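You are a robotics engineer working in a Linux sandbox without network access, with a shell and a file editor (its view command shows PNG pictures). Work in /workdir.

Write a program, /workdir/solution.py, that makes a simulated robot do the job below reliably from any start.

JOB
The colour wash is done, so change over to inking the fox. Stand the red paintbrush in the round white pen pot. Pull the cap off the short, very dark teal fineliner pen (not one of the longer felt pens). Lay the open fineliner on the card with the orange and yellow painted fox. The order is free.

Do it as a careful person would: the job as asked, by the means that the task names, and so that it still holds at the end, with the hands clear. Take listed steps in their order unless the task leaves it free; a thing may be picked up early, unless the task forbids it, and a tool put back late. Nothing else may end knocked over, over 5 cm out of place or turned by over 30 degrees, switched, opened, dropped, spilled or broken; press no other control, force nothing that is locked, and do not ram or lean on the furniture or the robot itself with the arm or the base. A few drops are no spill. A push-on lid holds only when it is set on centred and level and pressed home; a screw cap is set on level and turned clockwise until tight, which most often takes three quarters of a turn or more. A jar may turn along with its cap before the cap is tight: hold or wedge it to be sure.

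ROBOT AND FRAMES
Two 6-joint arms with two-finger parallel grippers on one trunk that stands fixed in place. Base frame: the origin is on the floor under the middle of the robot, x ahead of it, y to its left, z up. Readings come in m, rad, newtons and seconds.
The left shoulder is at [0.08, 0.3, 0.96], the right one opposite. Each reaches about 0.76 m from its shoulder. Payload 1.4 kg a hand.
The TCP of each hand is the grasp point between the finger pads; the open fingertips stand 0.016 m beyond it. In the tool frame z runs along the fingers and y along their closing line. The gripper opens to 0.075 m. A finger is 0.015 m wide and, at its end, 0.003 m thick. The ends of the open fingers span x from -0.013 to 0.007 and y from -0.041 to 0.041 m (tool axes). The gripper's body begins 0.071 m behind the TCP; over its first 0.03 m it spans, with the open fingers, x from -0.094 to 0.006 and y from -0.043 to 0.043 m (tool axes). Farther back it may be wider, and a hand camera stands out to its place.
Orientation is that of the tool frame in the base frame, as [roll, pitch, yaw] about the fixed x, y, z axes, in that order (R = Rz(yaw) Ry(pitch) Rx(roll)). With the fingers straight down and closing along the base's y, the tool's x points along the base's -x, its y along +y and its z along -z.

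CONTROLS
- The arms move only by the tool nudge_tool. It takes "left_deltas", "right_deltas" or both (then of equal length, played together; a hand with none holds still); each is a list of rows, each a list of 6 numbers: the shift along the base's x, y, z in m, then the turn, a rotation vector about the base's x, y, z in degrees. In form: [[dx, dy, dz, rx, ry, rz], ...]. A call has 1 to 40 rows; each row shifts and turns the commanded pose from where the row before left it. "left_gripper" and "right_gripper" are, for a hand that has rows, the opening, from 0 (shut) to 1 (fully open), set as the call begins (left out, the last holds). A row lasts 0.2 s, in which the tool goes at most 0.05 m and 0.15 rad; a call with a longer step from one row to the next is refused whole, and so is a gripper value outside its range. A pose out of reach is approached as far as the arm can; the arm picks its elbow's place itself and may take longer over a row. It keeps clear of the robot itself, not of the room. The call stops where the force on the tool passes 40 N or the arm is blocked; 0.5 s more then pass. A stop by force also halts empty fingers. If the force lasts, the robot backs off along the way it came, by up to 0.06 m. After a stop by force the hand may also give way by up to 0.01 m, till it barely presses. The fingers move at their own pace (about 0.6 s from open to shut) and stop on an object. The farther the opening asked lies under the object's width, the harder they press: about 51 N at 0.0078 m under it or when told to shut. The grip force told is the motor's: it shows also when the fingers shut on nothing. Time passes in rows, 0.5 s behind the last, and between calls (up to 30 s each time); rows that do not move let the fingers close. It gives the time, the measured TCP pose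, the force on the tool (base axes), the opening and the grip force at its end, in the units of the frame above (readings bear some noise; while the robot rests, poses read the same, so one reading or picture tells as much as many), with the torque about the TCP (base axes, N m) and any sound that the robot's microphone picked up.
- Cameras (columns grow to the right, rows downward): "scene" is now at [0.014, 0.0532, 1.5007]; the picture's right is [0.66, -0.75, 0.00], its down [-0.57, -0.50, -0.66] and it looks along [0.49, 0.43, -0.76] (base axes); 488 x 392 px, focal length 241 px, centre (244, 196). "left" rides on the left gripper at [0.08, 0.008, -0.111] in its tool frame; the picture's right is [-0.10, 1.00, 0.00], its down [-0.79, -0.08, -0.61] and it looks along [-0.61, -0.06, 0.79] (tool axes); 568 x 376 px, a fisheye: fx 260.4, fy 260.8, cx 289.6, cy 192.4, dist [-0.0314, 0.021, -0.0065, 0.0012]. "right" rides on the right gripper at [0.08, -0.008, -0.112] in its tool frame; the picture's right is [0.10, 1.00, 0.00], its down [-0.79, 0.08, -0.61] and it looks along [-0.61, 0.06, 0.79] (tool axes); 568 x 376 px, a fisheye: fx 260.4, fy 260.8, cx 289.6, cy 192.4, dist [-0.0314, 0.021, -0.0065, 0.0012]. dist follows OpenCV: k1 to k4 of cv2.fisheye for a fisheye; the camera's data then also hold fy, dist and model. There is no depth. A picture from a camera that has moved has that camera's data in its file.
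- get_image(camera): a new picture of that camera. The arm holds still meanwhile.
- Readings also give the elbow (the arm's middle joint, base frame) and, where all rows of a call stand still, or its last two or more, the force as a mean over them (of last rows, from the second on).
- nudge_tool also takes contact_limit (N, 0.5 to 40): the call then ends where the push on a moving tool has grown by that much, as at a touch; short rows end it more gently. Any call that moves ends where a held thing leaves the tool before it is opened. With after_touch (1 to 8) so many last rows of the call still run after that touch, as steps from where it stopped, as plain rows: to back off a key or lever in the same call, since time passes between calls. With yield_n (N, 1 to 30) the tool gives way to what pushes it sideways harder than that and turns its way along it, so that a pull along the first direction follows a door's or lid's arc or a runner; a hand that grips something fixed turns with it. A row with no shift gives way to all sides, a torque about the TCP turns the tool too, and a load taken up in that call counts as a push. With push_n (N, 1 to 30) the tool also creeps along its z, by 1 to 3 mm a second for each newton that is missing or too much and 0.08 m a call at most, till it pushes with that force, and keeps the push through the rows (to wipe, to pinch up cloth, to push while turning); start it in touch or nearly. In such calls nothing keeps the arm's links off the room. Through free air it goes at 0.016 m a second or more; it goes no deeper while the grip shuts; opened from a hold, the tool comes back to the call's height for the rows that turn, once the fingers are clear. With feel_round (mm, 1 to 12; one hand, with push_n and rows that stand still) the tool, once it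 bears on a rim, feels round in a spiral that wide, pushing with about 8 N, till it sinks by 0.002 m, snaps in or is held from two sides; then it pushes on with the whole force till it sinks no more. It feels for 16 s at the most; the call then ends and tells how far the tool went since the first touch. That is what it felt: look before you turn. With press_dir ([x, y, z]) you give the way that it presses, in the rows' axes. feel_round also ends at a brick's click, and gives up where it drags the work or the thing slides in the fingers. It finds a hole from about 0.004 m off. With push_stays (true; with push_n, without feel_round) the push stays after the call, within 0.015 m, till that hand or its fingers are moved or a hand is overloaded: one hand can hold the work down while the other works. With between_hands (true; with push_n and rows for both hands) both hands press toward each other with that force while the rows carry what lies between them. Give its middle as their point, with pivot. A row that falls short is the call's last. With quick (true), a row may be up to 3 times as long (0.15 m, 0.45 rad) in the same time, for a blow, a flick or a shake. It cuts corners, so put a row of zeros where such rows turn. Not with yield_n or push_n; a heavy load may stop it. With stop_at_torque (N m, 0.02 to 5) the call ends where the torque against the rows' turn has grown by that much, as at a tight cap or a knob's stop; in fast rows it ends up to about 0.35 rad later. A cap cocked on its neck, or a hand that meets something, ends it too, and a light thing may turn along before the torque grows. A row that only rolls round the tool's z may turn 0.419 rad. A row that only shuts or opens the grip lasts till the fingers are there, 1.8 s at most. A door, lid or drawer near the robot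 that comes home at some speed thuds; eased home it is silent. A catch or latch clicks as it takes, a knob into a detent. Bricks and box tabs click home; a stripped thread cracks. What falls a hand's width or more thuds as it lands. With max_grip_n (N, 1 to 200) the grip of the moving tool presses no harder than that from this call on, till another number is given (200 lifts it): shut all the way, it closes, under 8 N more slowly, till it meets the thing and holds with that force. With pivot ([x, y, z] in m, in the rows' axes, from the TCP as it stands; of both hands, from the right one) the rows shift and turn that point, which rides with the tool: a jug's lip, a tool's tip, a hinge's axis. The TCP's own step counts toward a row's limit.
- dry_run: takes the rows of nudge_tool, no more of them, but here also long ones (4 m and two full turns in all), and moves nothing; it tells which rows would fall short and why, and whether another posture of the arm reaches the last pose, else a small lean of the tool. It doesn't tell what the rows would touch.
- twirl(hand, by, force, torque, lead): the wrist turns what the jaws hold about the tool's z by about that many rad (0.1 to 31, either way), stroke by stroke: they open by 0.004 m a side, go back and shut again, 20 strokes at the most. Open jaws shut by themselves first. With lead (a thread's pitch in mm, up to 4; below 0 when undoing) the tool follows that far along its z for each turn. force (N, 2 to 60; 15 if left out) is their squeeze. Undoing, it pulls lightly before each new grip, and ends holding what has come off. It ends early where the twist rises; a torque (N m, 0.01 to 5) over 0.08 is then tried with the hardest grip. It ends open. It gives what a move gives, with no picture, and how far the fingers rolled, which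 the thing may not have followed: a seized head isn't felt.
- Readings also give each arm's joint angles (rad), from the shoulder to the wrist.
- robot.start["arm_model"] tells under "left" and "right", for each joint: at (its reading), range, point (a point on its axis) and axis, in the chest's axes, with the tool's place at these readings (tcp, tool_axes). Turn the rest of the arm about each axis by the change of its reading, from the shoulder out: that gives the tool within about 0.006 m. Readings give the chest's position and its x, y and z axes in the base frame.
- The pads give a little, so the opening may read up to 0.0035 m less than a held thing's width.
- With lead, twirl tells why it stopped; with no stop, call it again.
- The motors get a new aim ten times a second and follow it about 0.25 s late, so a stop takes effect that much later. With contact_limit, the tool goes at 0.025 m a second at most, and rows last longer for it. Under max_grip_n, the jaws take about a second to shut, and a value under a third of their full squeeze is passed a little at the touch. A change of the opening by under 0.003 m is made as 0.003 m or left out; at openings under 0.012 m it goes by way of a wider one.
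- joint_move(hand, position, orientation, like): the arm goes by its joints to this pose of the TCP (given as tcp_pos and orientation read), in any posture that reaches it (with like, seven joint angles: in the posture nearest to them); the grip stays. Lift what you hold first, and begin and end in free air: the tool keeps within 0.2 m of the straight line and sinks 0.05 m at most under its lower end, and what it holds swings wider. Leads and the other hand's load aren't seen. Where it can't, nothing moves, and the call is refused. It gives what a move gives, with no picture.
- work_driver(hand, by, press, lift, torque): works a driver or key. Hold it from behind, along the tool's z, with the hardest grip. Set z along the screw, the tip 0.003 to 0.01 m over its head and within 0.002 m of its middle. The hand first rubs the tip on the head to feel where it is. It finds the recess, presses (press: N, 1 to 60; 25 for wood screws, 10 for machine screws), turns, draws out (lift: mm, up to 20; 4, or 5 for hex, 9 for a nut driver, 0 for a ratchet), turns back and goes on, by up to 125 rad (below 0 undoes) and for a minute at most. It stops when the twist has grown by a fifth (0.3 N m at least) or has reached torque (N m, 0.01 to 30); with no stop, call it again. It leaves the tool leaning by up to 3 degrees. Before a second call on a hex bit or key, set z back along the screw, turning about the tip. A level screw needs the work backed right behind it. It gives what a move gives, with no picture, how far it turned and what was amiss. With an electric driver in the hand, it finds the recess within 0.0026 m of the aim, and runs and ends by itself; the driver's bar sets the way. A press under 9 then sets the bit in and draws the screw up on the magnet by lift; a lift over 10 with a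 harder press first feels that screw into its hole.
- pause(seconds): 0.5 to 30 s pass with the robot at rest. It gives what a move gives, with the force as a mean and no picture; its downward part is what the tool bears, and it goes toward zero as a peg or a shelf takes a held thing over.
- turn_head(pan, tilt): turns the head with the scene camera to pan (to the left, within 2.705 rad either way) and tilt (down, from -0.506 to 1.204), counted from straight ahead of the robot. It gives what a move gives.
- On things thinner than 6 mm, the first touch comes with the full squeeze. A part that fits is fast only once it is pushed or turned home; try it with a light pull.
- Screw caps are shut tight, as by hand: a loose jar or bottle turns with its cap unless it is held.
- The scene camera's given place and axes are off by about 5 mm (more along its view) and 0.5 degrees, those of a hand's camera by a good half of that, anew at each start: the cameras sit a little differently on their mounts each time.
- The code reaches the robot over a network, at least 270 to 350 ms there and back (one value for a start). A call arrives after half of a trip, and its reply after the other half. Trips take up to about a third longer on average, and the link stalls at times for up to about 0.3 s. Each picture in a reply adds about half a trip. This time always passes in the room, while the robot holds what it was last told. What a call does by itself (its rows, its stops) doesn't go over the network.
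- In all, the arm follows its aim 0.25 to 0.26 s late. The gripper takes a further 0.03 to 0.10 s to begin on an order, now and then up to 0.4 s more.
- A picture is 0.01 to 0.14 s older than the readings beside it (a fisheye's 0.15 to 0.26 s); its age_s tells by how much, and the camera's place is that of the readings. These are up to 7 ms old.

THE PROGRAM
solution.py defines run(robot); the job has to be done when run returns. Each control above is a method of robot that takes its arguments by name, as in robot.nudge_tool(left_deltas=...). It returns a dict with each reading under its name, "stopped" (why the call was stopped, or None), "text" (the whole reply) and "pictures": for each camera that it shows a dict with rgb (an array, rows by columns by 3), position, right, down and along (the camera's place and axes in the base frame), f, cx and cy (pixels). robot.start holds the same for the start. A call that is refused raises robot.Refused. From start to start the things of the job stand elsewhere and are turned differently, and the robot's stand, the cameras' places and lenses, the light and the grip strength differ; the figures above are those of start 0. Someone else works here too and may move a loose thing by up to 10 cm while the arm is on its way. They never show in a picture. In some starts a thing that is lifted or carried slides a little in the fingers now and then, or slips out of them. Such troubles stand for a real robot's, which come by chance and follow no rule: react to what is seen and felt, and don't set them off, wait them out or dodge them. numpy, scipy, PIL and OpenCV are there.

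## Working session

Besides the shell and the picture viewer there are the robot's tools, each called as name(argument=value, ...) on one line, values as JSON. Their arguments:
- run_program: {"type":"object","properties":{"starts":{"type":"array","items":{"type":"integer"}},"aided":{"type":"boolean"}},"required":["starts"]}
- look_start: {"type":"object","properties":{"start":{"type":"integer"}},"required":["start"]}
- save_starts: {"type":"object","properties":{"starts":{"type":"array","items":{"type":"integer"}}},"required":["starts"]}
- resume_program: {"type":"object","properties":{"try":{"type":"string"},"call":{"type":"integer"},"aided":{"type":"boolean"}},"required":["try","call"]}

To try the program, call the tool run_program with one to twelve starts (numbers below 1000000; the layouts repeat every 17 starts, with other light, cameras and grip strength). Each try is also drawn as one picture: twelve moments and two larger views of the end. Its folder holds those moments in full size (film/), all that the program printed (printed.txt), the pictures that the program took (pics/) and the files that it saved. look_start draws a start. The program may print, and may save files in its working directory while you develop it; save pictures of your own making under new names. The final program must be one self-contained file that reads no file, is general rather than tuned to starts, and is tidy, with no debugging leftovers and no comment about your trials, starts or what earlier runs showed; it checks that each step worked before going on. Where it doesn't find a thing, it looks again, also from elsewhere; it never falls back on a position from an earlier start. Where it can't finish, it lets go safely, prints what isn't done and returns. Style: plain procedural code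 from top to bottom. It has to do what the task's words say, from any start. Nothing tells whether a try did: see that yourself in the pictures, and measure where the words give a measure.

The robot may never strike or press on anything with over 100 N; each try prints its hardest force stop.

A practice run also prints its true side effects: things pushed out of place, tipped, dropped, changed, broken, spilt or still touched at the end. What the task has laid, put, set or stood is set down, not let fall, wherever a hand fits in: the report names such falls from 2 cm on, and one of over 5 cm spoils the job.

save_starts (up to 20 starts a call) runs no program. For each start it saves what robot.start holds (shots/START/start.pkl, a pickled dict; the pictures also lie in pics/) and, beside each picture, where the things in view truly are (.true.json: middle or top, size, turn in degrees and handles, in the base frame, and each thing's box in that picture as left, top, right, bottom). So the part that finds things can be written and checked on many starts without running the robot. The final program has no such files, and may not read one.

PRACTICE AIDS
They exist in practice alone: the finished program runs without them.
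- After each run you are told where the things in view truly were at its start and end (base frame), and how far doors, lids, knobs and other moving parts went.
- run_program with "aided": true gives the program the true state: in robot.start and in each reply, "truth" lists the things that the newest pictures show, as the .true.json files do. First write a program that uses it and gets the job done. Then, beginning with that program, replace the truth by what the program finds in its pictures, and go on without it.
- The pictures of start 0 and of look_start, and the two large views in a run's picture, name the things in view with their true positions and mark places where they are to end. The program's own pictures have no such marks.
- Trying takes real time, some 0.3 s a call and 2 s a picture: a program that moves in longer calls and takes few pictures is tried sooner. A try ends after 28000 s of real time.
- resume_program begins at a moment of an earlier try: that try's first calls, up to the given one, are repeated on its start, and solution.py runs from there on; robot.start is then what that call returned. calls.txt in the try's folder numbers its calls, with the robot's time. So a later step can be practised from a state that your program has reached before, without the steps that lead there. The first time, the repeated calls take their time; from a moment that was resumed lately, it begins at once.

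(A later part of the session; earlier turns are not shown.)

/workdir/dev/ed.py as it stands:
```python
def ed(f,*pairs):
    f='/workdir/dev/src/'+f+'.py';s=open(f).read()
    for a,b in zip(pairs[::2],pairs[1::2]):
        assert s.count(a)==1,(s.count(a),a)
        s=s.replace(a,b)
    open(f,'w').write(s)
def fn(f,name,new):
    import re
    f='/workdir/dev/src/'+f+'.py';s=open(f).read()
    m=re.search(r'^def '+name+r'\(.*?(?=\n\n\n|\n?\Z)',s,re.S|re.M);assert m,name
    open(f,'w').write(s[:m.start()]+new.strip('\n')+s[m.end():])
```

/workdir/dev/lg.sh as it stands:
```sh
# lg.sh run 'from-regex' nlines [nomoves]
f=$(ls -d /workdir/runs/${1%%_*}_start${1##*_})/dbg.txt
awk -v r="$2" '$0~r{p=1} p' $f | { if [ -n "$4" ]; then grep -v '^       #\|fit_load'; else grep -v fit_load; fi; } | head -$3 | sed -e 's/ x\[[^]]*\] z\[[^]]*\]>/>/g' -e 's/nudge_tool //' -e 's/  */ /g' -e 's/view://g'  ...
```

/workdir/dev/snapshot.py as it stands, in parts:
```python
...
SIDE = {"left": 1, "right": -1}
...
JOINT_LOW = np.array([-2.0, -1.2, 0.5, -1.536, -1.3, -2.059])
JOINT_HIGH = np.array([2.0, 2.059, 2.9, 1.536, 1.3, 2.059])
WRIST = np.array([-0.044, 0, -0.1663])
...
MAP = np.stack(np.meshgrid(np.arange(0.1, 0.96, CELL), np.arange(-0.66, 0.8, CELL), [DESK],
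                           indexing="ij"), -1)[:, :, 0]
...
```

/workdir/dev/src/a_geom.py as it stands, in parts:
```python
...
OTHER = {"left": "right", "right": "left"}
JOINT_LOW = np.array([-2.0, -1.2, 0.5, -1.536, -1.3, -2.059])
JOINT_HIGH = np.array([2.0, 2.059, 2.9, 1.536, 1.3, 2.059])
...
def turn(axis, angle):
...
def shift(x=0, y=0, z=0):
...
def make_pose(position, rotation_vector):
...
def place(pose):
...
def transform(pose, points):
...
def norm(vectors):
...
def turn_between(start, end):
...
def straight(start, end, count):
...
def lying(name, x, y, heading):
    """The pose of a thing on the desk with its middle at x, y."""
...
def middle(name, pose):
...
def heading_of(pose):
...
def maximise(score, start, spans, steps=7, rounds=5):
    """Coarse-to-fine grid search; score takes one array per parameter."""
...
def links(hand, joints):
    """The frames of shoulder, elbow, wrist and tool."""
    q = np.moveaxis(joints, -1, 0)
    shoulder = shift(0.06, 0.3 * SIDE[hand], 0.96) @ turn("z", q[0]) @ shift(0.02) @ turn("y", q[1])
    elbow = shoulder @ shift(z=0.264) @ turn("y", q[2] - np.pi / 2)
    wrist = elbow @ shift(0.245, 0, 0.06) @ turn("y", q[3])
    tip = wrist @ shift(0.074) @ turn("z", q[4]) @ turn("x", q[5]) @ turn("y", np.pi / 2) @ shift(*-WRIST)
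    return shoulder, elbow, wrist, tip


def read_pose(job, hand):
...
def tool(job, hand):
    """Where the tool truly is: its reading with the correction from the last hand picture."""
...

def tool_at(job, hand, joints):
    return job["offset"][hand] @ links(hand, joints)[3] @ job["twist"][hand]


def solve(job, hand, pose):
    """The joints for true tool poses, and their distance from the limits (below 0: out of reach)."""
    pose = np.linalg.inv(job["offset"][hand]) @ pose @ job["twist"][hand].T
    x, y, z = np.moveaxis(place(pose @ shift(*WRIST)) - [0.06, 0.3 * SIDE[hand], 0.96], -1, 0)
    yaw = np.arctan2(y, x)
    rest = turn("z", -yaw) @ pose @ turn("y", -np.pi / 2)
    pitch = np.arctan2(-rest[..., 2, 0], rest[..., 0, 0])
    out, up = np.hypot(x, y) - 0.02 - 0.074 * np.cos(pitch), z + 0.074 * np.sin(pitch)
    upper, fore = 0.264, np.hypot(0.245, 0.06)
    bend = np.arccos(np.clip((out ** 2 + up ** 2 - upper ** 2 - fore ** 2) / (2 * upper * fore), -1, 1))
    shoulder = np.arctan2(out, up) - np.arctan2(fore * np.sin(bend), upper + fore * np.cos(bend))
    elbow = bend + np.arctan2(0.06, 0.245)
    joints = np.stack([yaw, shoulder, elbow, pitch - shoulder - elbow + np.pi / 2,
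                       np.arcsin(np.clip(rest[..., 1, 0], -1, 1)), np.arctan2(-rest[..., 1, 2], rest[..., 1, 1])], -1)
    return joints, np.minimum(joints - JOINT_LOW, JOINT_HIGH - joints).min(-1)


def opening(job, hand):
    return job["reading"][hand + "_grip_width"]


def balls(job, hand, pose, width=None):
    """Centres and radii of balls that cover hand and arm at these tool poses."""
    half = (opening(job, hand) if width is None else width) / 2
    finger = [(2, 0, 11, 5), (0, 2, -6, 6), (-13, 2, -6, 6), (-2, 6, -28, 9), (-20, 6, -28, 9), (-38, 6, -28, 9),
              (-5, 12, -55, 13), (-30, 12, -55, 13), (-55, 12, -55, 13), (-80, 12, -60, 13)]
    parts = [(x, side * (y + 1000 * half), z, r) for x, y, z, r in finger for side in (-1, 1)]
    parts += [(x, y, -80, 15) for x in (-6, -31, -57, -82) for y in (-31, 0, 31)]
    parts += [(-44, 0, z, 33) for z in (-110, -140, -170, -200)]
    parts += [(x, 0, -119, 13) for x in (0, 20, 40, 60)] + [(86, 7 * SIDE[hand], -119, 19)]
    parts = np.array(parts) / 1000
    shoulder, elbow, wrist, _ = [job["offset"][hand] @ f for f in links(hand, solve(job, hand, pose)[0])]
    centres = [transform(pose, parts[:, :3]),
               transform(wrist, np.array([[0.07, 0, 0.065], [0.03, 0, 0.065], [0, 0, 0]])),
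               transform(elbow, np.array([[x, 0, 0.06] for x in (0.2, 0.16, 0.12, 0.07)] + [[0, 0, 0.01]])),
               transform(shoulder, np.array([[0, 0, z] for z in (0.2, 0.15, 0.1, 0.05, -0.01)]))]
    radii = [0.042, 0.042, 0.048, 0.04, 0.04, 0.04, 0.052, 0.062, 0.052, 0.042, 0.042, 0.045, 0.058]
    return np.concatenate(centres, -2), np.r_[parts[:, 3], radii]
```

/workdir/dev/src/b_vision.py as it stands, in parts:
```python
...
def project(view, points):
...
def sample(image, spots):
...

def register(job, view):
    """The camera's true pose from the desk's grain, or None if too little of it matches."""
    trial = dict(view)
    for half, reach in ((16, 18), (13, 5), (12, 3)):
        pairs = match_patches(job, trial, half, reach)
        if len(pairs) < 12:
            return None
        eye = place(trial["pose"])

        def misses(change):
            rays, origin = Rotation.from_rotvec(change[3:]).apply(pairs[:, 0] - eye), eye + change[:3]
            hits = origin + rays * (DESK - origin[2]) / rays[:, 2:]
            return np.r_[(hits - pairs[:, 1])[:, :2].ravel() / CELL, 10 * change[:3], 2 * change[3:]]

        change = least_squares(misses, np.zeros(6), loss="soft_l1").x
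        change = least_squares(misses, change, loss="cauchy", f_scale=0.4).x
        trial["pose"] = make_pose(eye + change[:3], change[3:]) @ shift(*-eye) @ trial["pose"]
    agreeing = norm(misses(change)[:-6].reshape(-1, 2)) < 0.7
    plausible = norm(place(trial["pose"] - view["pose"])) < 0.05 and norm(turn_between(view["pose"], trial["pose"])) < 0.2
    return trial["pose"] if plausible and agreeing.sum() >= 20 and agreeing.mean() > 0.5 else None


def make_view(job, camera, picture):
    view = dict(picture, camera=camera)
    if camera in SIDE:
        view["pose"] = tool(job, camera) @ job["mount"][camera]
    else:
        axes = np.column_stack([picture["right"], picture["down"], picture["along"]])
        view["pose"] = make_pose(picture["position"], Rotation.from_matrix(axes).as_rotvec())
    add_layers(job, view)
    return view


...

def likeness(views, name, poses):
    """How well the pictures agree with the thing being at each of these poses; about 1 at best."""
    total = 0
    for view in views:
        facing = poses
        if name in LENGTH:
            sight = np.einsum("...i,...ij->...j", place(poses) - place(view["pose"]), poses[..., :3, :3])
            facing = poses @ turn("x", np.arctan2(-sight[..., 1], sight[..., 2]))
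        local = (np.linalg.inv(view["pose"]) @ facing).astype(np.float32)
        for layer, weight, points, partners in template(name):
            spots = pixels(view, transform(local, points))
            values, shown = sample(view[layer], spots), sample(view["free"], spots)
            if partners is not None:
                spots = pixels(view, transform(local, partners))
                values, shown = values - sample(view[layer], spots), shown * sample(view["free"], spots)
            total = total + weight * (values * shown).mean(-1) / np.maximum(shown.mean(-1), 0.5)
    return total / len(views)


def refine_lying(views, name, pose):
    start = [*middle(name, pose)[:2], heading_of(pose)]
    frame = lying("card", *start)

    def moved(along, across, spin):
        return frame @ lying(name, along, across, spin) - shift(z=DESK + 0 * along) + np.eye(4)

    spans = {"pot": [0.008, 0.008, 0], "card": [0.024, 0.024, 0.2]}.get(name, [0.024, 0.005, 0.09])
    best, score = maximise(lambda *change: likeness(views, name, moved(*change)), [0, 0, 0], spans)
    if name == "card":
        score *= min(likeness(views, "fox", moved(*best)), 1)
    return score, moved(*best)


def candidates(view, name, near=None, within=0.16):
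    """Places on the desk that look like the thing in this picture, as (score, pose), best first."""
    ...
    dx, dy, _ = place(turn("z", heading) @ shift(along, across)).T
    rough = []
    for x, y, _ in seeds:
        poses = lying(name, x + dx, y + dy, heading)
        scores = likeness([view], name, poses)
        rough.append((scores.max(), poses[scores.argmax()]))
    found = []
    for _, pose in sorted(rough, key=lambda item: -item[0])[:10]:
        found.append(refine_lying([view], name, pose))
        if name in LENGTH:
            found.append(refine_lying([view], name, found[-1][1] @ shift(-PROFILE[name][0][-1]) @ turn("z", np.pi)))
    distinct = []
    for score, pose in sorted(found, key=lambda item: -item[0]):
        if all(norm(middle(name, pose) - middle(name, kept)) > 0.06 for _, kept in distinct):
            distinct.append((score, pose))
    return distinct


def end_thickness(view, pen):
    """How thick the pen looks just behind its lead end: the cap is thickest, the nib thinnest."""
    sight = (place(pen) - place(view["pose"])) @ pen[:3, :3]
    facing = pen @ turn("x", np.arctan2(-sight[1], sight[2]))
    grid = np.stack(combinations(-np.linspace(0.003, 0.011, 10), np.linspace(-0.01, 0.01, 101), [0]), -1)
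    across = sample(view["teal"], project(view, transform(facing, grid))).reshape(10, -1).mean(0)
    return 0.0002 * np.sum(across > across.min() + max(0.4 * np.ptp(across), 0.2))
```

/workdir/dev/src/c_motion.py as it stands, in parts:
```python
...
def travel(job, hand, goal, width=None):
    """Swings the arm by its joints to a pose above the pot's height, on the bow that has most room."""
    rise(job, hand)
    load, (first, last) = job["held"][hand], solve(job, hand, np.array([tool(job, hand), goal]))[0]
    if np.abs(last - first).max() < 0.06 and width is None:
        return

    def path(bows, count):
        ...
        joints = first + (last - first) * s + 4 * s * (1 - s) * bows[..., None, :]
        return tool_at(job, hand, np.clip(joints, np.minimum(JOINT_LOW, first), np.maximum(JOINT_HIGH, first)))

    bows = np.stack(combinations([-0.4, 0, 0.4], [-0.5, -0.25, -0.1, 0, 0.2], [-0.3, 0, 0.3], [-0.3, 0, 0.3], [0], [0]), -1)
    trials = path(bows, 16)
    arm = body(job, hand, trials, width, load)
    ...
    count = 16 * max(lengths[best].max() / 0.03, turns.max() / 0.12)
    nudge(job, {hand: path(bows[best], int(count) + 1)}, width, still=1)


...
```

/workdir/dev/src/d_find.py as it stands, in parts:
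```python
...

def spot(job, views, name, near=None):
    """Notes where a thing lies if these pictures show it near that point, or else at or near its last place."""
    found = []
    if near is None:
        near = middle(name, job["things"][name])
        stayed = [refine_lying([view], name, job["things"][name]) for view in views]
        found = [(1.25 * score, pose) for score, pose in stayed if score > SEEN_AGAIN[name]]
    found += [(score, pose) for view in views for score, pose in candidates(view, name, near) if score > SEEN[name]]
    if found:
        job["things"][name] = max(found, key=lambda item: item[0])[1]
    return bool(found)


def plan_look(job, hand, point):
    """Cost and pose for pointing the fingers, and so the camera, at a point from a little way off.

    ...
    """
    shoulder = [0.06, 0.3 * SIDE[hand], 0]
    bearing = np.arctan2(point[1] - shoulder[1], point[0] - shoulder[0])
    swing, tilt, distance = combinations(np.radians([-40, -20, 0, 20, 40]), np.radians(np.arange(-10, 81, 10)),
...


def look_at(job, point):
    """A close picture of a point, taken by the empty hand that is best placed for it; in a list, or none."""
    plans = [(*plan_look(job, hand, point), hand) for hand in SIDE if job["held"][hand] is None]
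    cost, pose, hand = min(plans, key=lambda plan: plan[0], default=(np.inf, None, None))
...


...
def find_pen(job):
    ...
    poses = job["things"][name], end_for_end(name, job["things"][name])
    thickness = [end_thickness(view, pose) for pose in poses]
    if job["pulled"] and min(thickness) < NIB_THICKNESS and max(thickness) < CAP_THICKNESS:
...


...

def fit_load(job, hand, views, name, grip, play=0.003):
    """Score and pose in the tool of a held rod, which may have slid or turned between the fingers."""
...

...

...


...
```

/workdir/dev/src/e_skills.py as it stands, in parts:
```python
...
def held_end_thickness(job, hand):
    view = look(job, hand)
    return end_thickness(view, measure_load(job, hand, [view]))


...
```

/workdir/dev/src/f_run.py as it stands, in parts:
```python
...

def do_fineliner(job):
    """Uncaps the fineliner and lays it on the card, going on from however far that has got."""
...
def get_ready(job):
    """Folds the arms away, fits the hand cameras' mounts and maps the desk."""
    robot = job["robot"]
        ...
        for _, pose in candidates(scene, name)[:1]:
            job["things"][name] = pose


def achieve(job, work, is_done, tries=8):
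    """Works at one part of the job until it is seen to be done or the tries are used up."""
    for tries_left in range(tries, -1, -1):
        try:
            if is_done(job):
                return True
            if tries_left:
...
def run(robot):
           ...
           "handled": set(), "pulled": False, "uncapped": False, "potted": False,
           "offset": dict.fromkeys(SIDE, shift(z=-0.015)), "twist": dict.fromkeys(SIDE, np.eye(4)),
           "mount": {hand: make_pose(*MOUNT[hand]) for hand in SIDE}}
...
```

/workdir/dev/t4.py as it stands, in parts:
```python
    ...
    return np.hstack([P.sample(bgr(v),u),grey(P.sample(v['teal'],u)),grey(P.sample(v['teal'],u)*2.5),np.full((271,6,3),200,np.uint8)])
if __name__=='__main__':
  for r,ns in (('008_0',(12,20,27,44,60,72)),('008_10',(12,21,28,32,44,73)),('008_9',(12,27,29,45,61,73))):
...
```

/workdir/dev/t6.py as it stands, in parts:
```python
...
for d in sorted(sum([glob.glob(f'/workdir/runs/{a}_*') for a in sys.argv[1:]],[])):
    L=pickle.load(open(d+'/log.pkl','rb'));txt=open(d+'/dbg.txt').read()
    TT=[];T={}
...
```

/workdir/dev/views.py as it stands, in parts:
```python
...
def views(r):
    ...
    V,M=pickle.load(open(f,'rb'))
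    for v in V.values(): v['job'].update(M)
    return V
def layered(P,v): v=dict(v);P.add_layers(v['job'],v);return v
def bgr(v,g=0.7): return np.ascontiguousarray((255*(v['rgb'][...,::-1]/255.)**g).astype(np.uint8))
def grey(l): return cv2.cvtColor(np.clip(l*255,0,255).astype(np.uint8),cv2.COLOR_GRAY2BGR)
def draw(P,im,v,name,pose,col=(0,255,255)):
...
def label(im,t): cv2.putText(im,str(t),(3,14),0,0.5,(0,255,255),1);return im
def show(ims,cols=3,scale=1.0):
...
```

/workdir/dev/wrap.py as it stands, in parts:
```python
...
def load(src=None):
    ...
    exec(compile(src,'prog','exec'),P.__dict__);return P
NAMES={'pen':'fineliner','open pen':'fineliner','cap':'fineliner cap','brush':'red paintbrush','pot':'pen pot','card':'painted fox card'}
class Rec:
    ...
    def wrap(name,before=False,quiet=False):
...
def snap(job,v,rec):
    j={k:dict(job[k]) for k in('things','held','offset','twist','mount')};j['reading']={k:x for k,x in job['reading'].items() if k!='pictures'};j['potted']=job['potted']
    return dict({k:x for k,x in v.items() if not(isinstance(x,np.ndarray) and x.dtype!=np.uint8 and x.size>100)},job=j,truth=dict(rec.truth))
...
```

View /workdir/tmp/a.png

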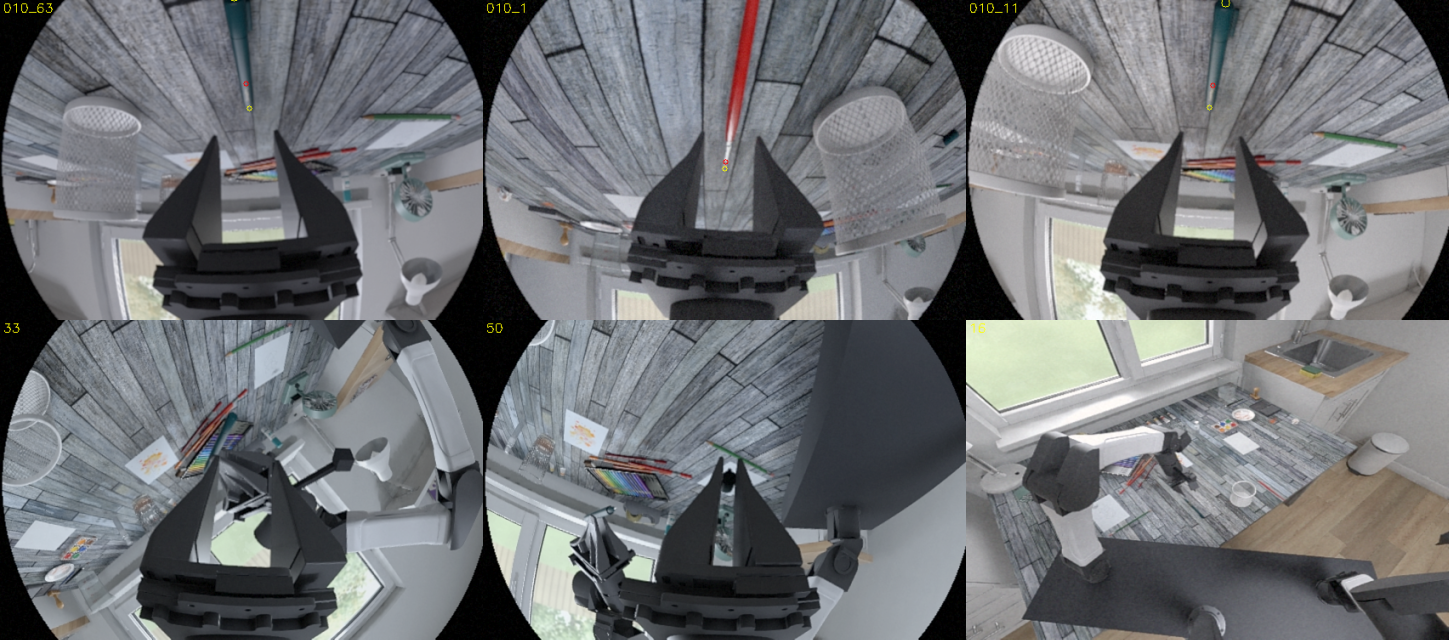

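```bash
cd /workdir/dev && cat > t9.py <<'E'
from views import *
P=wrap.load()
if not os.path.exists('regs.pkl'):
    R=[]
    for d in sorted(glob.glob('/workdir/runs/009_*')+glob.glob('/workdir/runs/010_*')):
        V=views(d)
        for h in P.SIDE:
            R.append((d,h,[(P.read_pose(v['job'],h),P.tool(v['job'],h),np.array(v['job']['reading'][h+'_joint angles'])) for v in V.values() if v['camera']==h and v['sure']]))
    pickle.dump(R,open('regs.pkl','wb'))
R=pickle.load(open('regs.pkl','rb'))
J={'offset':dict.fromkeys(P.SIDE,np.eye(4)),'twist':dict.fromkeys(P.SIDE,np.eye(4))}
inv=np.linalg.inv
def cur(h,hist,read):
    r,t,_=hist[-1];o=P.shift(*P.place(t-r));return o@read@inv(o@r)@t
def jo(h,hist,read):
    r,t,_=hist[-1];dq=P.solve(J,h,t)[0]-P.solve(J,h,r)[0];return P.links(h,P.solve(J,h,read)[0]+dq)[3]
def ls(h,hist,read,resid=True):
    q=P.solve(J,h,np.array([a[0] for a in hist]))[0];T=np.array([a[1] for a in hist])
    def m(x,q): return P.shift(*x[6:9])@P.links(h,q+x[:6])[3]
    def f(x):
        M=m(x,q);return np.r_[(P.place(M-T)/0.003).ravel(),(P.turn_between(M,T)/0.015).ravel(),x[:6]/np.array([.02,.02,.02,.05,.05,.05]),x[6:]/0.01]
    x=P.least_squares(f,np.zeros(9)).x
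    p=m(x,P.solve(J,h,read)[0])
    if not resid: return p
    r=m(x,q[-1]);t=T[-1];o=P.shift(*P.place(t-r));return o@p@inv(o@r)@t
for name,mod in (('cur',cur),('joint',jo),('ls',ls),('ls0',lambda *a:ls(*a,resid=False))):
    E=[]
    for d,h,H in R:
        for i in range(1,len(H)):
            if P.norm(P.turn_between(H[i][0],H[i-1][0]))<0.5: continue
            p=mod(h,H[:i],H[i][0]);E.append((P.norm(P.place(p-H[i][1]))*1000,np.degrees(P.norm(P.turn_between(p,H[i][1])))))
    print(name,len(E),np.round(np.percentile(E,[50,90,99,100],axis=0).T,1).tolist())
E=[(P.norm(P.place(H[0][1]-H[0][0]))*1000,np.degrees(P.norm(P.turn_between(*H[0][:2]))),P.place(H[0][1]-H[0][0])[2]*1000) for d,h,H in R];print('first',np.round(np.percentile(E,[0,10,50,90,100],axis=0).T,1).tolist())
E
python3 t9.py; sh lg.sh 010_57 'PULL_CAP' 36 | cut -c1-170
```

```text
cur 237 [[3.9, 9.8, 18.0, 22.4], [1.3, 3.6, 5.7, 6.4]]
joint 237 [[4.6, 12.0, 44.2, 48.0], [0.6, 1.4, 2.6, 3.0]]
ls 237 [[2.5, 5.2, 8.6, 20.7], [0.5, 0.9, 1.2, 2.8]]
ls0 237 [[2.1, 4.7, 7.6, 21.8], [0.4, 0.8, 1.3, 2.8]]
first [[1.8, 3.5, 8.4, 15.7, 22.7], [0.5, 1.4, 2.7, 4.4, 7.6], [-15.0, -8.3, -2.1, 2.7, 5.1]]
 PULL_CAP right
 look right -> #28 sure off[-3.1 0.2 -3. ] at <[0.3931 0.0183 0.9088]> 
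 measure_load right (right) -> <[0.3354 0.0187 0.8944]> mid [0.3935 0.018 0.8978] true [0.399, 0.014, 0.899] tilt 89 yaw -91.0 
 end_thickness right -> 0.013 
 plan_pull right -> (2.494, <[0.4 0.04 0.923]>, <[-0.0043 0.0035 -0. ]>) 
 #29 t68 r n9 d[65 14 22] p[0.4615 0.0363 0.9353] F[2. 1. 1.] w8.4 
 look right -> #30 sure off[-4.8 4. -8.5] at <[0.4567 0.0403 0.9268]> 
 measure_load right (right) -> <[0.4013 0.0508 0.9189]> mid [0.4595 0.0484 0.92 ] true [0.463, 0.045, 0.92] tilt 86 yaw -91.0 
 #31 t74 l n20 d[ 194 -371 -42] p[0.3667 0.0998 0.9735] F[-0. 1. 2.] w36.0 g36 
 look right -> #32 sure off[-4.9 4.3 -8.5] at <[0.4568 0.0401 0.9269]> 
 look left -> #33 sure off[-7.2 4.9 -0.9] at <[0.3595 0.1047 0.9726]> 
 measure_load right (right, left) -> <[0.392 0.0463 0.9228]> mid [0.4501 0.0483 0.9194] true [0.463, 0.045, 0.92] tilt 86 yaw -91.0 
 #34 t78 l n8 d[ 21 -40 -30] p[0.3848 0.0601 0.9381] F[-3. 2. -0.] w36.0 
 #35 t80 l n2 d[ 3 -1 5] p[0.3881 0.0592 0.9411] F[ 0. 1. -0.] w36.0 
 look right -> #36 sure off[-5. 4.3 -8.4] at <[0.4567 0.0399 0.927 ]> 
 look left -> #37 sure off[-6.9 5.9 -1.1] at <[0.3812 0.0651 0.94 ]> 
 measure_load right (right, left) -> <[0.3895 0.0445 0.9239]> mid [0.4476 0.0473 0.9198] true [0.463, 0.045, 0.92] tilt 86 yaw -91.0 
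 #38 t83 l n5 d[ 13 -18 -14] p[0.4003 0.042 0.9302] F[-3. 2. 1.] w36.0 
 #39 t84 l n2 d[ 1 -1 -3] p[0.4023 0.0404 0.9286] F[-2. 3. 0.] w36.0 
 #40 t86 l n2 d[-1 1 -1] p[0.402 0.0402 0.9284] F[-1. 1. 2.] w36.0 
 #41 t87 l n2 d[-1 1 -1] p[0.4022 0.0405 0.9284] F[0. 0. 2.] w36.0 
 look right -> #42 sure off[-4.9 4.4 -8.5] at <[0.4567 0.0398 0.927 ]> 
 look left -> #43 sure off[-7.5 6.6 -1.6] at <[0.3947 0.0471 0.9268]> 
 measure_load right (right, left) -> <[0.3876 0.0439 0.9259]> mid [0.4454 0.0479 0.9206] true [0.463, 0.044, 0.92] tilt 86 yaw -91.0 
 #44 t90 l n2 d[-3 0 1] p[0.3997 0.0413 0.9264] F[ 0. 0. -1.] w36.0 
 #45 t92 l n2 d[ 0 -1 3] p[0.3983 0.0398 0.9256] F[ 1. -1. -2.] w36.0 
 #46 t93 l n2 d[1 0 4] p[0.3989 0.0404 0.928 ] F[ 0. 0. -3.] w36.0 
 #47 t95 l n4 d[0 0 0] p[0.3988 0.04 0.9296] F[2. 0. 0.] w8.9 g0 
 #48 t97 l n5 d[-15 -1 1] p[0.3895 0.0396 0.9338] F[-0. -0. -1.] w0.0 r n5 d[15 1 -1] p[0.4702 0.0371 0.9409] F[-0. -0. -0.] w8.4 STOPPED stopped in row 5 (left hand): th
 #49 t99 l n4 d[0 0 0] p[0.3893 0.0394 0.9338] F[ 0. 0. -0.] w36.0 g36 
 #50 t101 l n4 d[-34 32 38] p[0.3578 0.0696 0.974 ] F[ 3. -3. -0.] w36.0 
 look right -> #51 sure off[-4.8 4.7 -8.3] at <[0.4654 0.0418 0.9325]> 
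 measure_load right (right) -> <[0.4055 0.0489 0.9277]> mid [0.4636 0.0512 0.9246] true [0.472, 0.047, 0.926] tilt 85 yaw -91.0 
 end_thickness right -> 0.012 
PRINT A step has failed: the cap did not come off.
CHECK_PEN 
```

```bash
cd /workdir/dev && python3 - <<'E'
from views import *
P=wrap.load();ims=[]
V=views('010_57')
g=V[32]['job']['held']['right'][1]
for n in (32,33,37):
    v=layered(P,V[n]);im=bgr(v);j=v['job'];p=P.tool(j,'right')@g;draw(P,im,v,'pen',p);draw(P,im,v,'pen',P.tool(j,'right')@V[42]['job']['held']['right'][1],(0,0,255))
    ims.append(label(im[20:260,160:420].copy(),n));ims.append(grey(v['teal']*0.8+0.2*v['free'])[20:260,160:420])
show(ims,4,1.2)
E
```

```text
(no output)
```

View /workdir/tmp/a.png

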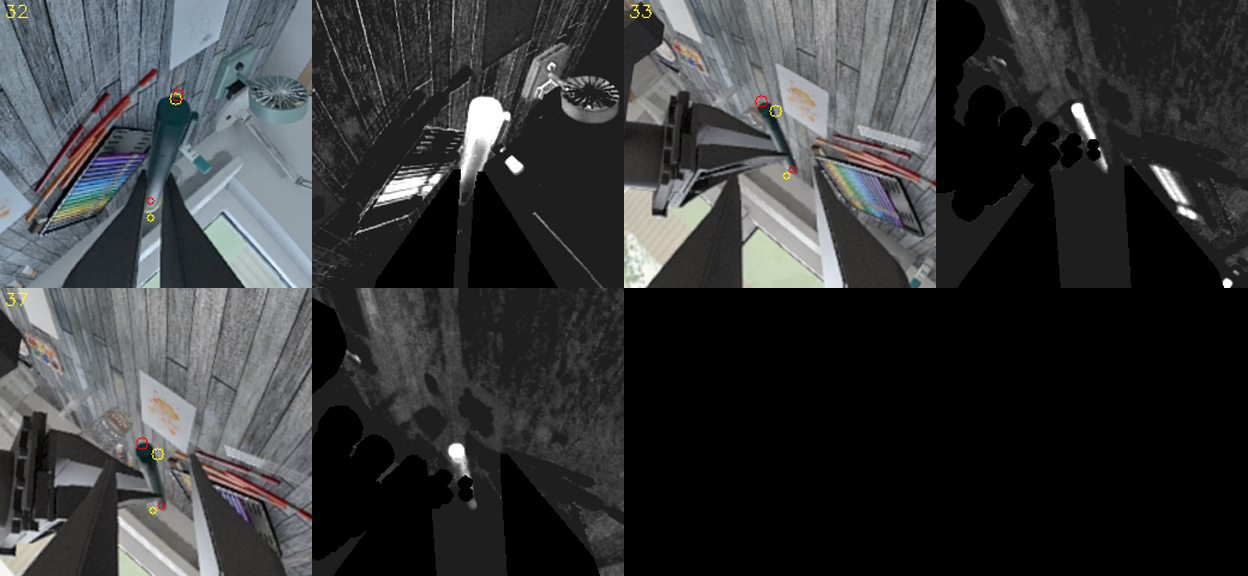

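```bash
cd /workdir/dev && cat src/*.py > old010.py && python3 - <<'E'
from ed import *
ed('b_vision','''        facing = poses
        if name in LENGTH:
            sight = np.einsum("...i,...ij->...j", place(poses) - place(view["pose"]), poses[..., :3, :3])
            facing = poses @ turn("x", np.arctan2(-sight[..., 1], sight[..., 2]))
        local = (np.linalg.inv(view["pose"]) @ facing).astype(np.float32)
''','''        local = np.float32(np.linalg.inv(view["pose"]) @ (facing(view, name, poses) if name in PROFILE else poses))
''','''def likeness(''','''def facing(view, name, poses):
    """Rod poses rolled to face the camera, and stretched by what the end faces add to the outline."""
    sight = np.einsum("...i,...ij->...j", place(poses) - place(view["pose"]), poses[..., :3, :3])
    bulge = PROFILE[name][1][0] * np.abs(sight[..., 0]) / np.maximum(norm(sight[..., 1:]), 0.02)
    rolled = poses @ turn("x", np.arctan2(-sight[..., 1], sight[..., 2])) @ shift(bulge)
    rolled[..., :3, 0] *= 1 + 2 * bulge[..., None] / LENGTH[name]
    return rolled


def likeness(''','''    sight = (place(pen) - place(view["pose"])) @ pen[:3, :3]
    facing = pen @ turn("x", np.arctan2(-sight[1], sight[2]))
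''','','transform(facing, grid)','transform(facing(view, name, pen), grid)','def end_thickness(view, pen):','def end_thickness(view, name, pen):',
'found.append(refine_lying([view], name, pose))','found.append(refine_lying(view, name, pose))',
'found.append(refine_lying([view], name, found','found.append(refine_lying(view, name, found')
fn('b_vision','refine_lying','''
def refine_lying(view, name, pose):
    """Score and best pose near this one. A rod is not slid along itself while its lead end is out of sight."""
    frame = shift(*middle(name, pose)[:2]) @ turn("z", heading_of(pose))

    def score(along, across, spin):
        poses = frame @ lying(name, along, across, spin)
        hidden = 1 - sample(view["free"], project(view, place(poses))) if name in LENGTH else 0
        return likeness([view], name, poses) - 12 * hidden * np.abs(along)

    spans = {"pot": [0.008, 0.008, 0], "card": [0.024, 0.024, 0.2]}.get(name, [0.024, 0.005, 0.09])
    best, value = maximise(score, [0, 0, 0], spans)
    pose = frame @ lying(name, *best)
    return value * (min(likeness([view], "fox", pose), 1) if name == "card" else 1), pose
''')
fn('d_find','spot','''
def spot(job, views, name, near=None):
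    """Notes where a thing lies if these pictures show it near that point, or else at or near its last place."""
    found = []
    if near is None:
        near = middle(name, job["things"][name])
        stayed = [refine_lying(view, name, job["things"][name]) for view in views]
        found = [(1.25 * score, pose) for score, pose in stayed if score > SEEN_AGAIN[name]]
    if not found or name not in LENGTH:
        found += [item for view in views for item in candidates(view, name, near) if item[0] > SEEN[name]]
    if found:
        job["things"][name] = max(found, key=lambda item: item[0])[1]
    return bool(found)
''')
fn('d_find','fit_load','@@')
ed('d_find','@@\n\n\n','','end_thickness(view, pose)','end_thickness(view, name, pose)')
fn('d_find','measure_load','''
def measure_load(job, hand, views):
    """Notes how a held rod has slid or turned between the fingers, and gives the pose at which it is seen.

    Cameras other than the hand's own may see it a little off where the hand is thought to be.
    """
    name, grip = job["held"][hand]
    play = 0.012 * any(view["camera"] != hand for view in views)

    def slid(along, angle, aside=0, depth=0):
        return shift(0, aside, PINCH + depth) @ turn("y", angle) @ shift(z=-PINCH) @ grip @ shift(along)

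    def score(along, angle, aside, depth):
        own, other = tool(job, hand) @ slid(along, angle), tool(job, hand) @ slid(along, angle, aside, depth)
        fit = sum(likeness([view], name, own if view["camera"] == hand else other) for view in views) / len(views)
        return fit - 80 * along ** 2 - 0.4 * angle ** 2 - 300 * (aside ** 2 + depth ** 2)

    best, _ = maximise(score, [0, 0, 0, 0], [0, 0.5, play, play], steps=15, rounds=1)
    best, _ = maximise(score, best, [0.03, 0.4, 0, 0], steps=31, rounds=1)
    best, value = maximise(score, best, [0.006, 0.08, play / 3, play / 3], steps=7, rounds=3)
    best = best if value > 0.1 else np.zeros(4)
    if all(view["sure"] or view["camera"] == hand for view in views):
        job["held"][hand] = name, slid(*best[:2])
    return tool(job, hand) @ slid(*best)
''')
ed('e_skills','end_thickness(view, measure_load','end_thickness(view, "pen", measure_load')
E
cat > t10.py <<'E'
from views import *
import re
from multiprocessing import Pool
def one(d):
    V=views(d);txt=open(d+'/dbg.txt').read();a=txt.index('PULL_CAP');h=txt[a:].split()[1];seg=txt[a:txt.index(' g0',a)]
    ns=[int(x) for x in re.findall(r'look .*?#(\d+)',seg)];out=[]
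    for P in (wrap.load(open('old010.py').read()),wrap.load()):
        held=V[ns[0]]['job']['held'][h];row=[]
        for grp in [[]]+[[n] for n in ns[:2]]+[ns[i:i+2] for i in range(2,8,2)]:
            vs=[layered(P,V[n]) for n in grp];last=V[(grp or ns[:1])[-1]];j=dict(last['job']);j['held']=dict(j['held'],**{h:held});T=last['truth']
            p=P.measure_load(j,h,vs) if vs else P.tool(j,h)@held[1];held=j['held'][h]
            off=P.place(j['things']['pot'])-np.array(T['pen pot']['centre']);off[2]=0
            f=T['fineliner'];ax=np.array(T['fineliner cap']['centre'])-f['centre'];ax/=P.norm(ax);e=P.place(p)-off-(np.array(f['centre'])+0.0605*ax)
            row.append([1000*e@ax,1000*P.norm(e-ax*(e@ax)),np.degrees(ax@p[:3,2])])
        out.append(row)
    return out
if __name__=='__main__':
    D=sorted(glob.glob('/workdir/runs/009_*')+glob.glob('/workdir/runs/010_*'))
    R=np.array(Pool(4).map(one,D));np.set_printoptions(precision=1)
    for k in (0,1): print('mean',R[:,k].mean(0).T,'\nstd',R[:,k].std(0).T)
    for d,r in zip(D,R): print(d[14:],r[0,-1],r[1,0],r[1,-1])
E
nproc; python3 t10.py
```

```text
2
mean [[ 3.   1.8  0.9  3.8  3.9  4.7]
 [ 1.9  5.9  8.   4.5  3.7  4.1]
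 [ 0.1 -3.2 -4.5 -0.8 -0.9 -1. ]] 
std [[2.6 5.3 5.3 4.5 3.  3.4]
 [0.9 2.9 5.3 8.1 7.7 8.3]
 [0.4 4.1 5.4 5.  5.4 6.4]]
mean [[ 3.  -1.2 -1.8 -0.9 -0.5 -0.9]
 [ 1.9  4.   5.7  3.3  2.8  2.8]
 [ 0.1 -1.7 -2.2 -0.4  0.1 -0.1]] 
std [[2.6 4.5 5.2 2.4 1.9 2.2]
 [0.9 2.6 4.5 4.2 2.3 2.9]
 [0.4 3.3 4.9 2.2 2.  2.8]]
009_start1 [ 1.3  3.  -0.8] [2.4 0.9 0.5] [ 0.1  1.4 -0.4]
009_start12 [ 1.7  1.9 -2.8] [2.2 3.2 0.5] [-0.7  3.3  2.1]
009_start13 [ 6.4  3.1 -0.9] [5.  3.6 0.2] [-2.6  2.3  0.8]
009_start14 [1.7 1.1 0.5] [ 0.9  1.9 -0.6] [-3.1  3.  -1.1]
009_start16 [8.4 0.8 0.4] [1.3 1.3 0.3] [ 1.   0.3 -0.2]
009_start2 [ 6.1  4.8 -1.3] [7.5 3.4 0.5] [-1.1  4.6  1.2]
009_start3 [-0.1  1.5  0.2] [1.6 1.2 0.3] [-0.3  2.2  1.3]
009_start4 [5.2 3.6 4.1] [2.8 2.3 0.3] [-5.5  4.4  6.8]
009_start5 [6.9 1.4 1.7] [2. 1. 0.] [-1.2  2.2 -1.4]
009_start6 [6.4 3.4 1.9] [ 3.3  2.5 -0.4] [0.4 3.7 0.8]
009_start7 [ 1.2  1.1 -0.8] [ 1.2  0.9 -0.4] [-1.2  1.2 -1.3]
009_start8 [4.9 1.  2.1] [ 4.7  2.2 -0.4] [1.8 1.9 2.2]
010_start1 [9.6 2.  2.5] [ 4.8  0.2 -0.6] [-0.7  0.6  0.5]
010_start11 [ 5.8  6.  -2.9] [6.5 3.3 0.5] [-2.3  4.3 -0.8]
010_start14 [ 6.2  4.6 -0.7] [-0.6  1.5  0.3] [-1.3  3.8 -1.7]
010_start15 [ -3.9  43.2 -30.6] [ 0.7  2.5 -0.7] [ 0.3 15.4 -9.9]
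010_start16 [6.9 1.6 1.9] [1.1 0.8 0.2] [0.  1.2 1. ]
010_start57 [10.7  3.9  1.7] [6.7 2.  0.3] [ 4.   2.8 -1. ]
010_start58 [2.9 1.  0.4] [ 1.   1.9 -0.1] [ 2.3  1.  -2.7]
010_start59 [ 8.9  1.2 -1.5] [8.7 2.3 0.6] [ 0.   1.5 -0.5]
010_start60 [5.9 1.6 2.4] [0.9 2.3 0.1] [0.1 1.  1.1]
010_start61 [ 5.6  1.6 -1.7] [6.2 1.2 0.9] [-3.3  2.  -0. ]
010_start62 [ 3.6  3.5 -1.5] [ 0.3  1.1 -0.1] [-5.1  2.2 -2. ]
010_start63 [1.2 0.7 2.6] [0.1 1.6 0.4] [-3.   0.6  2.5]
```

```bash
cd /workdir/dev && python3 - <<'E'
from ed import *
fn('a_geom','read_pose','''
def joints_for(hand, pose):
    """The inverse of links. For a pose beyond reach the elbow comes out straight."""
    x, y, z = np.moveaxis(place(pose @ shift(*WRIST)) - SHOULDER[hand], -1, 0)
    yaw = np.arctan2(y, x)
    rest = turn("z", -yaw) @ pose @ turn("y", -np.pi / 2)
    pitch = np.arctan2(-rest[..., 2, 0], rest[..., 0, 0])
    out, up = np.hypot(x, y) - 0.02 - 0.074 * np.cos(pitch), z + 0.074 * np.sin(pitch)
    upper, fore = 0.264, np.hypot(0.245, 0.06)
    bend = np.arccos(np.clip((out ** 2 + up ** 2 - upper ** 2 - fore ** 2) / (2 * upper * fore), -1, 1))
    shoulder = np.arctan2(out, up) - np.arctan2(fore * np.sin(bend), upper + fore * np.cos(bend))
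    elbow = bend + np.arctan2(0.06, 0.245)
    return np.stack([yaw, shoulder, elbow, pitch - shoulder - elbow + np.pi / 2,
                     np.arcsin(np.clip(rest[..., 1, 0], -1, 1)), np.arctan2(-rest[..., 1, 2], rest[..., 1, 1])], -1)


def read_pose(job, hand):
    position, angles = job["reading"][hand + "_tcp_pos"], job["reading"][hand + "_orientation"]
    return make_pose(position, Rotation.from_euler("xyz", angles).as_rotvec())
''')
fn('a_geom','tool','@@')
ed('a_geom','@@\n\n\n','','shift(0.06, 0.3 * SIDE[hand], 0.96) @ turn("z", q[0])','shift(*SHOULDER[hand]) @ turn("z", q[0])',
'JOINT_LOW = ','SHOULDER = {"left": np.array([0.06, 0.3, 0.96]), "right": np.array([0.06, -0.3, 0.96])}\nJOINT_LOW = ',
'''    shoulder, elbow, wrist, _ = [job["offset"][hand] @ f for f in links(hand, solve(job, hand, pose)[0])]
''','''    joints = solve(job, hand, pose)[0] + job["bias"][hand]
    shoulder, elbow, wrist, _ = [job["offset"][hand] @ frame for frame in links(hand, joints)]
''')
fn('a_geom','tool_at','''
def tool_at(job, hand, joints):
    """Where the tool truly is at these joint readings, by what the hand's pictures have told so far."""
    return job["offset"][hand] @ links(hand, joints + job["bias"][hand])[3] @ job["twist"][hand]


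def tool(job, hand):
    return tool_at(job, hand, joints_for(hand, read_pose(job, hand)))
''')
fn('a_geom','solve','''
def solve(job, hand, pose):
    """The joint readings for true tool poses, and their distance from the limits (below 0: out of reach)."""
    joints = joints_for(hand, np.linalg.inv(job["offset"][hand]) @ pose @ job["twist"][hand].T) - job["bias"][hand]
    return joints, np.minimum(joints - JOINT_LOW, JOINT_HIGH - joints).min(-1)


def calibrate(job, hand, true):
    """Fits the joints' offsets to all poses at which the tool was seen, and the rest to this newest one."""
    job["sightings"][hand].append((joints_for(hand, read_pose(job, hand)), true))
    joints, seen = map(np.array, zip(*job["sightings"][hand]))

    def misses(errors):
        model = shift(*errors[6:]) @ links(hand, joints + errors[:6])[3]
        return np.r_[place(model - seen).ravel() / 0.003, turn_between(model, seen).ravel() / 0.015,
                     errors / np.repeat([0.02, 0.05, 0.01], 3)]

    job["bias"][hand] = least_squares(misses, np.zeros(9)).x[:6]
    newest = links(hand, joints[-1] + job["bias"][hand])[3]
    job["offset"][hand] = shift(*place(true - newest))
    job["twist"][hand] = np.linalg.inv(job["offset"][hand] @ newest) @ true
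''')
ed('b_vision','''def register(job, view):
    """The camera's true pose from the desk's grain, or None if too little of it matches."""
    trial = dict(view)
''','''def register(job, view, guess):
    """The camera's true pose from the desk's grain, or None if too little of it matches near this guess."""
    trial = dict(view, pose=guess)
''','''    plausible = norm(place(trial["pose"] - view["pose"])) < 0.05 and norm(turn_between(view["pose"], trial["pose"])) < 0.2
''','''    plausible = norm(place(trial["pose"] - guess)) < 0.05 and norm(turn_between(guess, trial["pose"])) < 0.2
''')
fn('b_vision','look','''
def locate_hand(job, view):
    """Corrects the pose of a hand's picture, and with it where that hand is thought to be."""
    for tilt in np.r_[[[0, 0, 0]], 0.08 * np.eye(3), -0.08 * np.eye(3)]:
        pose = register(job, view, view["pose"] @ make_pose([0, 0, 0], tilt))
        if pose is not None:
            view.update(pose=pose, sure=True)
            calibrate(job, view["camera"], pose @ np.linalg.inv(job["mount"][view["camera"]]))
            return


def look(job, camera):
    view = make_view(job, camera, job["robot"].get_image(camera=camera)["pictures"][camera])
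    if camera in SIDE:
        locate_hand(job, view)
    return view
''')
ed('b_vision','view = dict(picture, camera=camera)','view = dict(picture, camera=camera, sure=camera == "scene")')
ed('c_motion','''        return tool_at(job, hand, np.clip(joints, np.minimum(JOINT_LOW, first), np.maximum(JOINT_HIGH, first)))
''','''        return np.clip(joints, np.minimum(JOINT_LOW, first), np.maximum(JOINT_HIGH, first))
''','trials = path(bows, 16)','trials = tool_at(job, hand, path(bows, 16))',
'{hand: path(bows[best], int(count) + 1)}','{hand: links(hand, path(bows[best], int(count) + 1))[3]}')
ed('d_find','''    shoulder = [0.06, 0.3 * SIDE[hand], 0]
''','''    shoulder = SHOULDER[hand]
''','def look_at(job, point):','def look_at(job, point, hands=SIDE):','hand) for hand in SIDE if job["held"][hand] is None]','hand) for hand in hands if job["held"][hand] is None]')
ed('f_run','''           "offset": dict.fromkeys(SIDE, shift(z=-0.015)), "twist"''','''           "sightings": {hand: [] for hand in SIDE}, "bias": dict.fromkeys(SIDE, np.zeros(6)),
           "offset": dict.fromkeys(SIDE, np.eye(4)), "twist"''',
'''            job["things"][name] = pose


def achieve''','''            job["things"][name] = pose
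    for hand in SIDE:
        at_start = dict(job, reading=robot.start)
        locate_hand(at_start, make_view(at_start, hand, robot.start["pictures"][hand]))
        if not job["sightings"][hand]:
            look_at(job, MAP.reshape(-1, 3)[job["room"].argmax()], [hand])


def achieve''','fits the hand cameras\' mounts and maps the desk.','fits the hand cameras\' mounts, maps the desk and locates the hands over it.')
E
sed -i "s/('things','held','offset','twist','mount')/('things','held','offset','twist','mount','bias')/" wrap.py
sed -i "s/    for v in V.values(): v\['job'\].update(M)/    for v in V.values(): v['job'].update(M);v['job'].setdefault('bias',{'left':np.zeros(6),'right':np.zeros(6)});v['job']['sightings']={'left':[],'right':[]}/" views.py
python3 - <<'E'
from views import *
import time
P=wrap.load()
for d in sorted(glob.glob('/workdir/runs/010_*')+['/workdir/runs/008_start0']):
    V=views(d);s=pickle.load(open(d+'/log.pkl','rb'))[0][2];j=dict(V[min(V)]['job'],reading=s);o=d[14:]
    j['offset']=dict.fromkeys(P.SIDE,np.eye(4))
    for h in P.SIDE:
        t=time.time();v=P.make_view(j,h,s['pictures'][h]);P.locate_hand(j,v)
        w=next(w for w in V.values() if w['camera']==h and w['sure']);a=P.tool(w['job'],h);b=P.tool(dict(j,reading=w['job']['reading']),h)
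        o+=f" | {h[0]} {v['sure']} {time.time()-t:.1f}s next err {P.norm(P.place(a-b))*1000:.0f}mm {np.degrees(P.norm(P.turn_between(a,b))):.1f}"
    U=[layered(P,v) for v in V.values() if not v['sure']]
    for v in U: P.locate_hand(v['job'],v)
    print(o,'| unsure',[(v['n'],v['sure']) for v in U])
E
```

```text
008_start0 | l True 0.3s next err 1mm 0.6 | r True 0.5s next err 22mm 1.0 | unsure [(64, True)]
010_start1 | l True 0.3s next err 5mm 0.6 | r True 0.3s next err 10mm 1.3 | unsure [(30, True), (32, True), (206, False)]
010_start11 | l True 0.3s next err 12mm 1.1 | r True 0.2s next err 8mm 1.2 | unsure []
010_start14 | l True 0.3s next err 3mm 0.6 | r True 0.2s next err 7mm 1.1 | unsure [(112, False)]
010_start15 | l True 0.3s next err 3mm 0.9 | r True 0.2s next err 1mm 1.0 | unsure [(33, False), (37, False), (41, False), (50, False), (53, False), (72, True), (103, False)]
010_start16 | l True 0.3s next err 2mm 0.5 | r True 0.3s next err 16mm 1.4 | unsure [(105, False)]
010_start57 | l True 0.3s next err 4mm 0.6 | r True 0.3s next err 5mm 0.4 | unsure [(90, True)]
010_start58 | l True 0.3s next err 3mm 0.5 | r True 0.3s next err 10mm 1.5 | unsure [(104, False)]
010_start59 | l True 0.3s next err 4mm 0.6 | r True 0.3s next err 6mm 1.0 | unsure [(62, True), (98, False)]
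010_start60 | l True 0.3s next err 4mm 0.7 | r True 0.3s next err 8mm 1.1 | unsure [(102, False)]
010_start61 | l True 0.3s next err 2mm 0.6 | r True 0.3s next err 12mm 1.9 | unsure [(100, True)]
010_start62 | l True 0.3s next err 8mm 1.0 | r True 0.3s next err 5mm 1.3 | unsure []
010_start63 | l True 0.3s next err 1mm 0.4 | r True 0.3s next err 3mm 0.7 | unsure [(127, False)]
```

```bash
cd /workdir/dev && python3 - <<'E'
from views import *
P=wrap.load();d='/workdir/runs/010_start15'
V=views(d);s=pickle.load(open(d+'/log.pkl','rb'))[0][2];j=dict(V[min(V)]['job'],reading=s);j['offset']=dict.fromkeys(P.SIDE,np.eye(4))
for h in P.SIDE: P.locate_hand(j,P.make_view(j,h,s['pictures'][h]))
for n,w in V.items():
    if w['camera']=='right' and n<130:
        j['reading']=w['job']['reading'];b=P.tool(j,'right');v=P.make_view(j,'right',w);P.locate_hand(j,v);a=P.tool(j,'right');print(n,v['sure'],np.round(P.place(a-b)*1000),np.round(P.place(a-P.read_pose(j,'right'))*1000),np.round(np.degrees(j['bias']['right']),1))
# gain of own-only fits
import re
G=[]
for d in sorted(glob.glob('/workdir/runs/009_*')+glob.glob('/workdir/runs/010_*')):
    V=views(d);txt=open(d+'/dbg.txt').read();a=txt.index('PULL_CAP');h=txt[a:].split()[1];ns=[int(x) for x in re.findall(r'look .*?#(\d+)',txt[a:])][:2];held=V[ns[0]]['job']['held'][h]
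    for n in ns:
        v=layered(P,V[n]);g=[]
        for slip in (np.eye(4),P.shift(0.01),P.shift(-0.01)):
            j=dict(v['job'],held={h:(held[0],held[1]@slip)});s0=P.likeness([v],'pen',P.tool(j,h)@held[1]@slip);p=P.measure_load(j,h,[v]);e=np.linalg.inv(held[1])@j['held'][h][1]
            g+=[P.likeness([v],'pen',p)-s0,e[0,3]*1000,np.degrees(e[2,0])]
        G.append(g)
print(np.round(np.percentile(G,[0,10,50,90,100],axis=0),2))
E
```

```text
33 True [ 1. -0.  2.] [-15.  15.   7.] [ 0.3 -1.5 -0.1 -5.1 -2.   0.4]
37 True [-1. -1.  0.] [-16.  16.   9.] [ 0.4 -1.6  0.1 -5.4 -2.2  0.5]
41 True [-0. -0. -0.] [-16.  17.  10.] [ 0.5 -1.6  0.2 -5.6 -2.3  0.5]
50 True [-0.  4.  0.] [-17.  27.   9.] [ 0.5 -1.3  0.1 -5.7 -2.4  0.5]
53 True [-0. -3.  0.] [-16.  26.   9.] [ 0.5 -1.3  0.2 -5.9 -2.5  0.6]
72 True [ 1.  2. -1.] [-6. 10.  3.] [ 0.5 -1.4  0.3 -5.9 -2.5  0.6]
75 True [-2. -1. -1.] [-9. 12.  4.] [ 0.5 -1.4  0.2 -5.9 -2.4  0.6]
78 True [-2.  1.  1.] [-9. 14.  3.] [ 0.5 -1.3  0.4 -6.1 -2.4  0.5]
84 True [ 3. -1. -0.] [-7.  8. -0.] [ 0.5 -1.3  0.4 -6.2 -2.4  0.5]
86 True [-2. -0. -1.] [-8. 11. -0.] [ 0.4 -1.3  0.4 -6.2 -2.4  0.5]
89 True [-3.  0. -2.] [-11.  14.   1.] [ 0.4 -1.2  0.2 -6.1 -2.3  0.5]
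92 True [-1.  1.  2.] [-10.  14.   3.] [ 0.4 -1.1  0.2 -6.2 -2.3  0.5]
94 True [0. 0. 1.] [-10.  14.   4.] [ 0.4 -1.   0.3 -6.4 -2.3  0.4]
103 False [0. 0. 0.] [-28.   9.  24.] [ 0.4 -1.   0.3 -6.4 -2.3  0.4]
123 True [ 5. -1.  3.] [-10.  14.  14.] [ 0.4 -0.8  0.3 -6.5 -2.3  0.5]
126 True [-4. -3. -5.] [-15.  19.   9.] [ 0.4 -0.8 -0.  -6.2 -2.3  0.5]
128 True [2. 1. 1.] [-21.  20.  18.] [ 0.4 -0.9 -0.  -6.1 -2.4  0.4]
[[  0.01 -20.66 -10.04   0.2  -19.35 -10.04   0.04 -21.22 -10.1 ]
 [  0.03 -14.85  -1.3    0.23 -10.19  -3.17   0.07 -14.92  -2.47]
 [  0.12  -2.08   1.98   0.33  -1.77   1.66   0.16  -1.97   2.14]
 [  0.21   0.62   6.62   0.4    0.93   6.22   0.27   0.59   7.42]
 [  0.24   7.31  13.73   0.51   7.31  13.72   0.36   7.3   13.84]]
```

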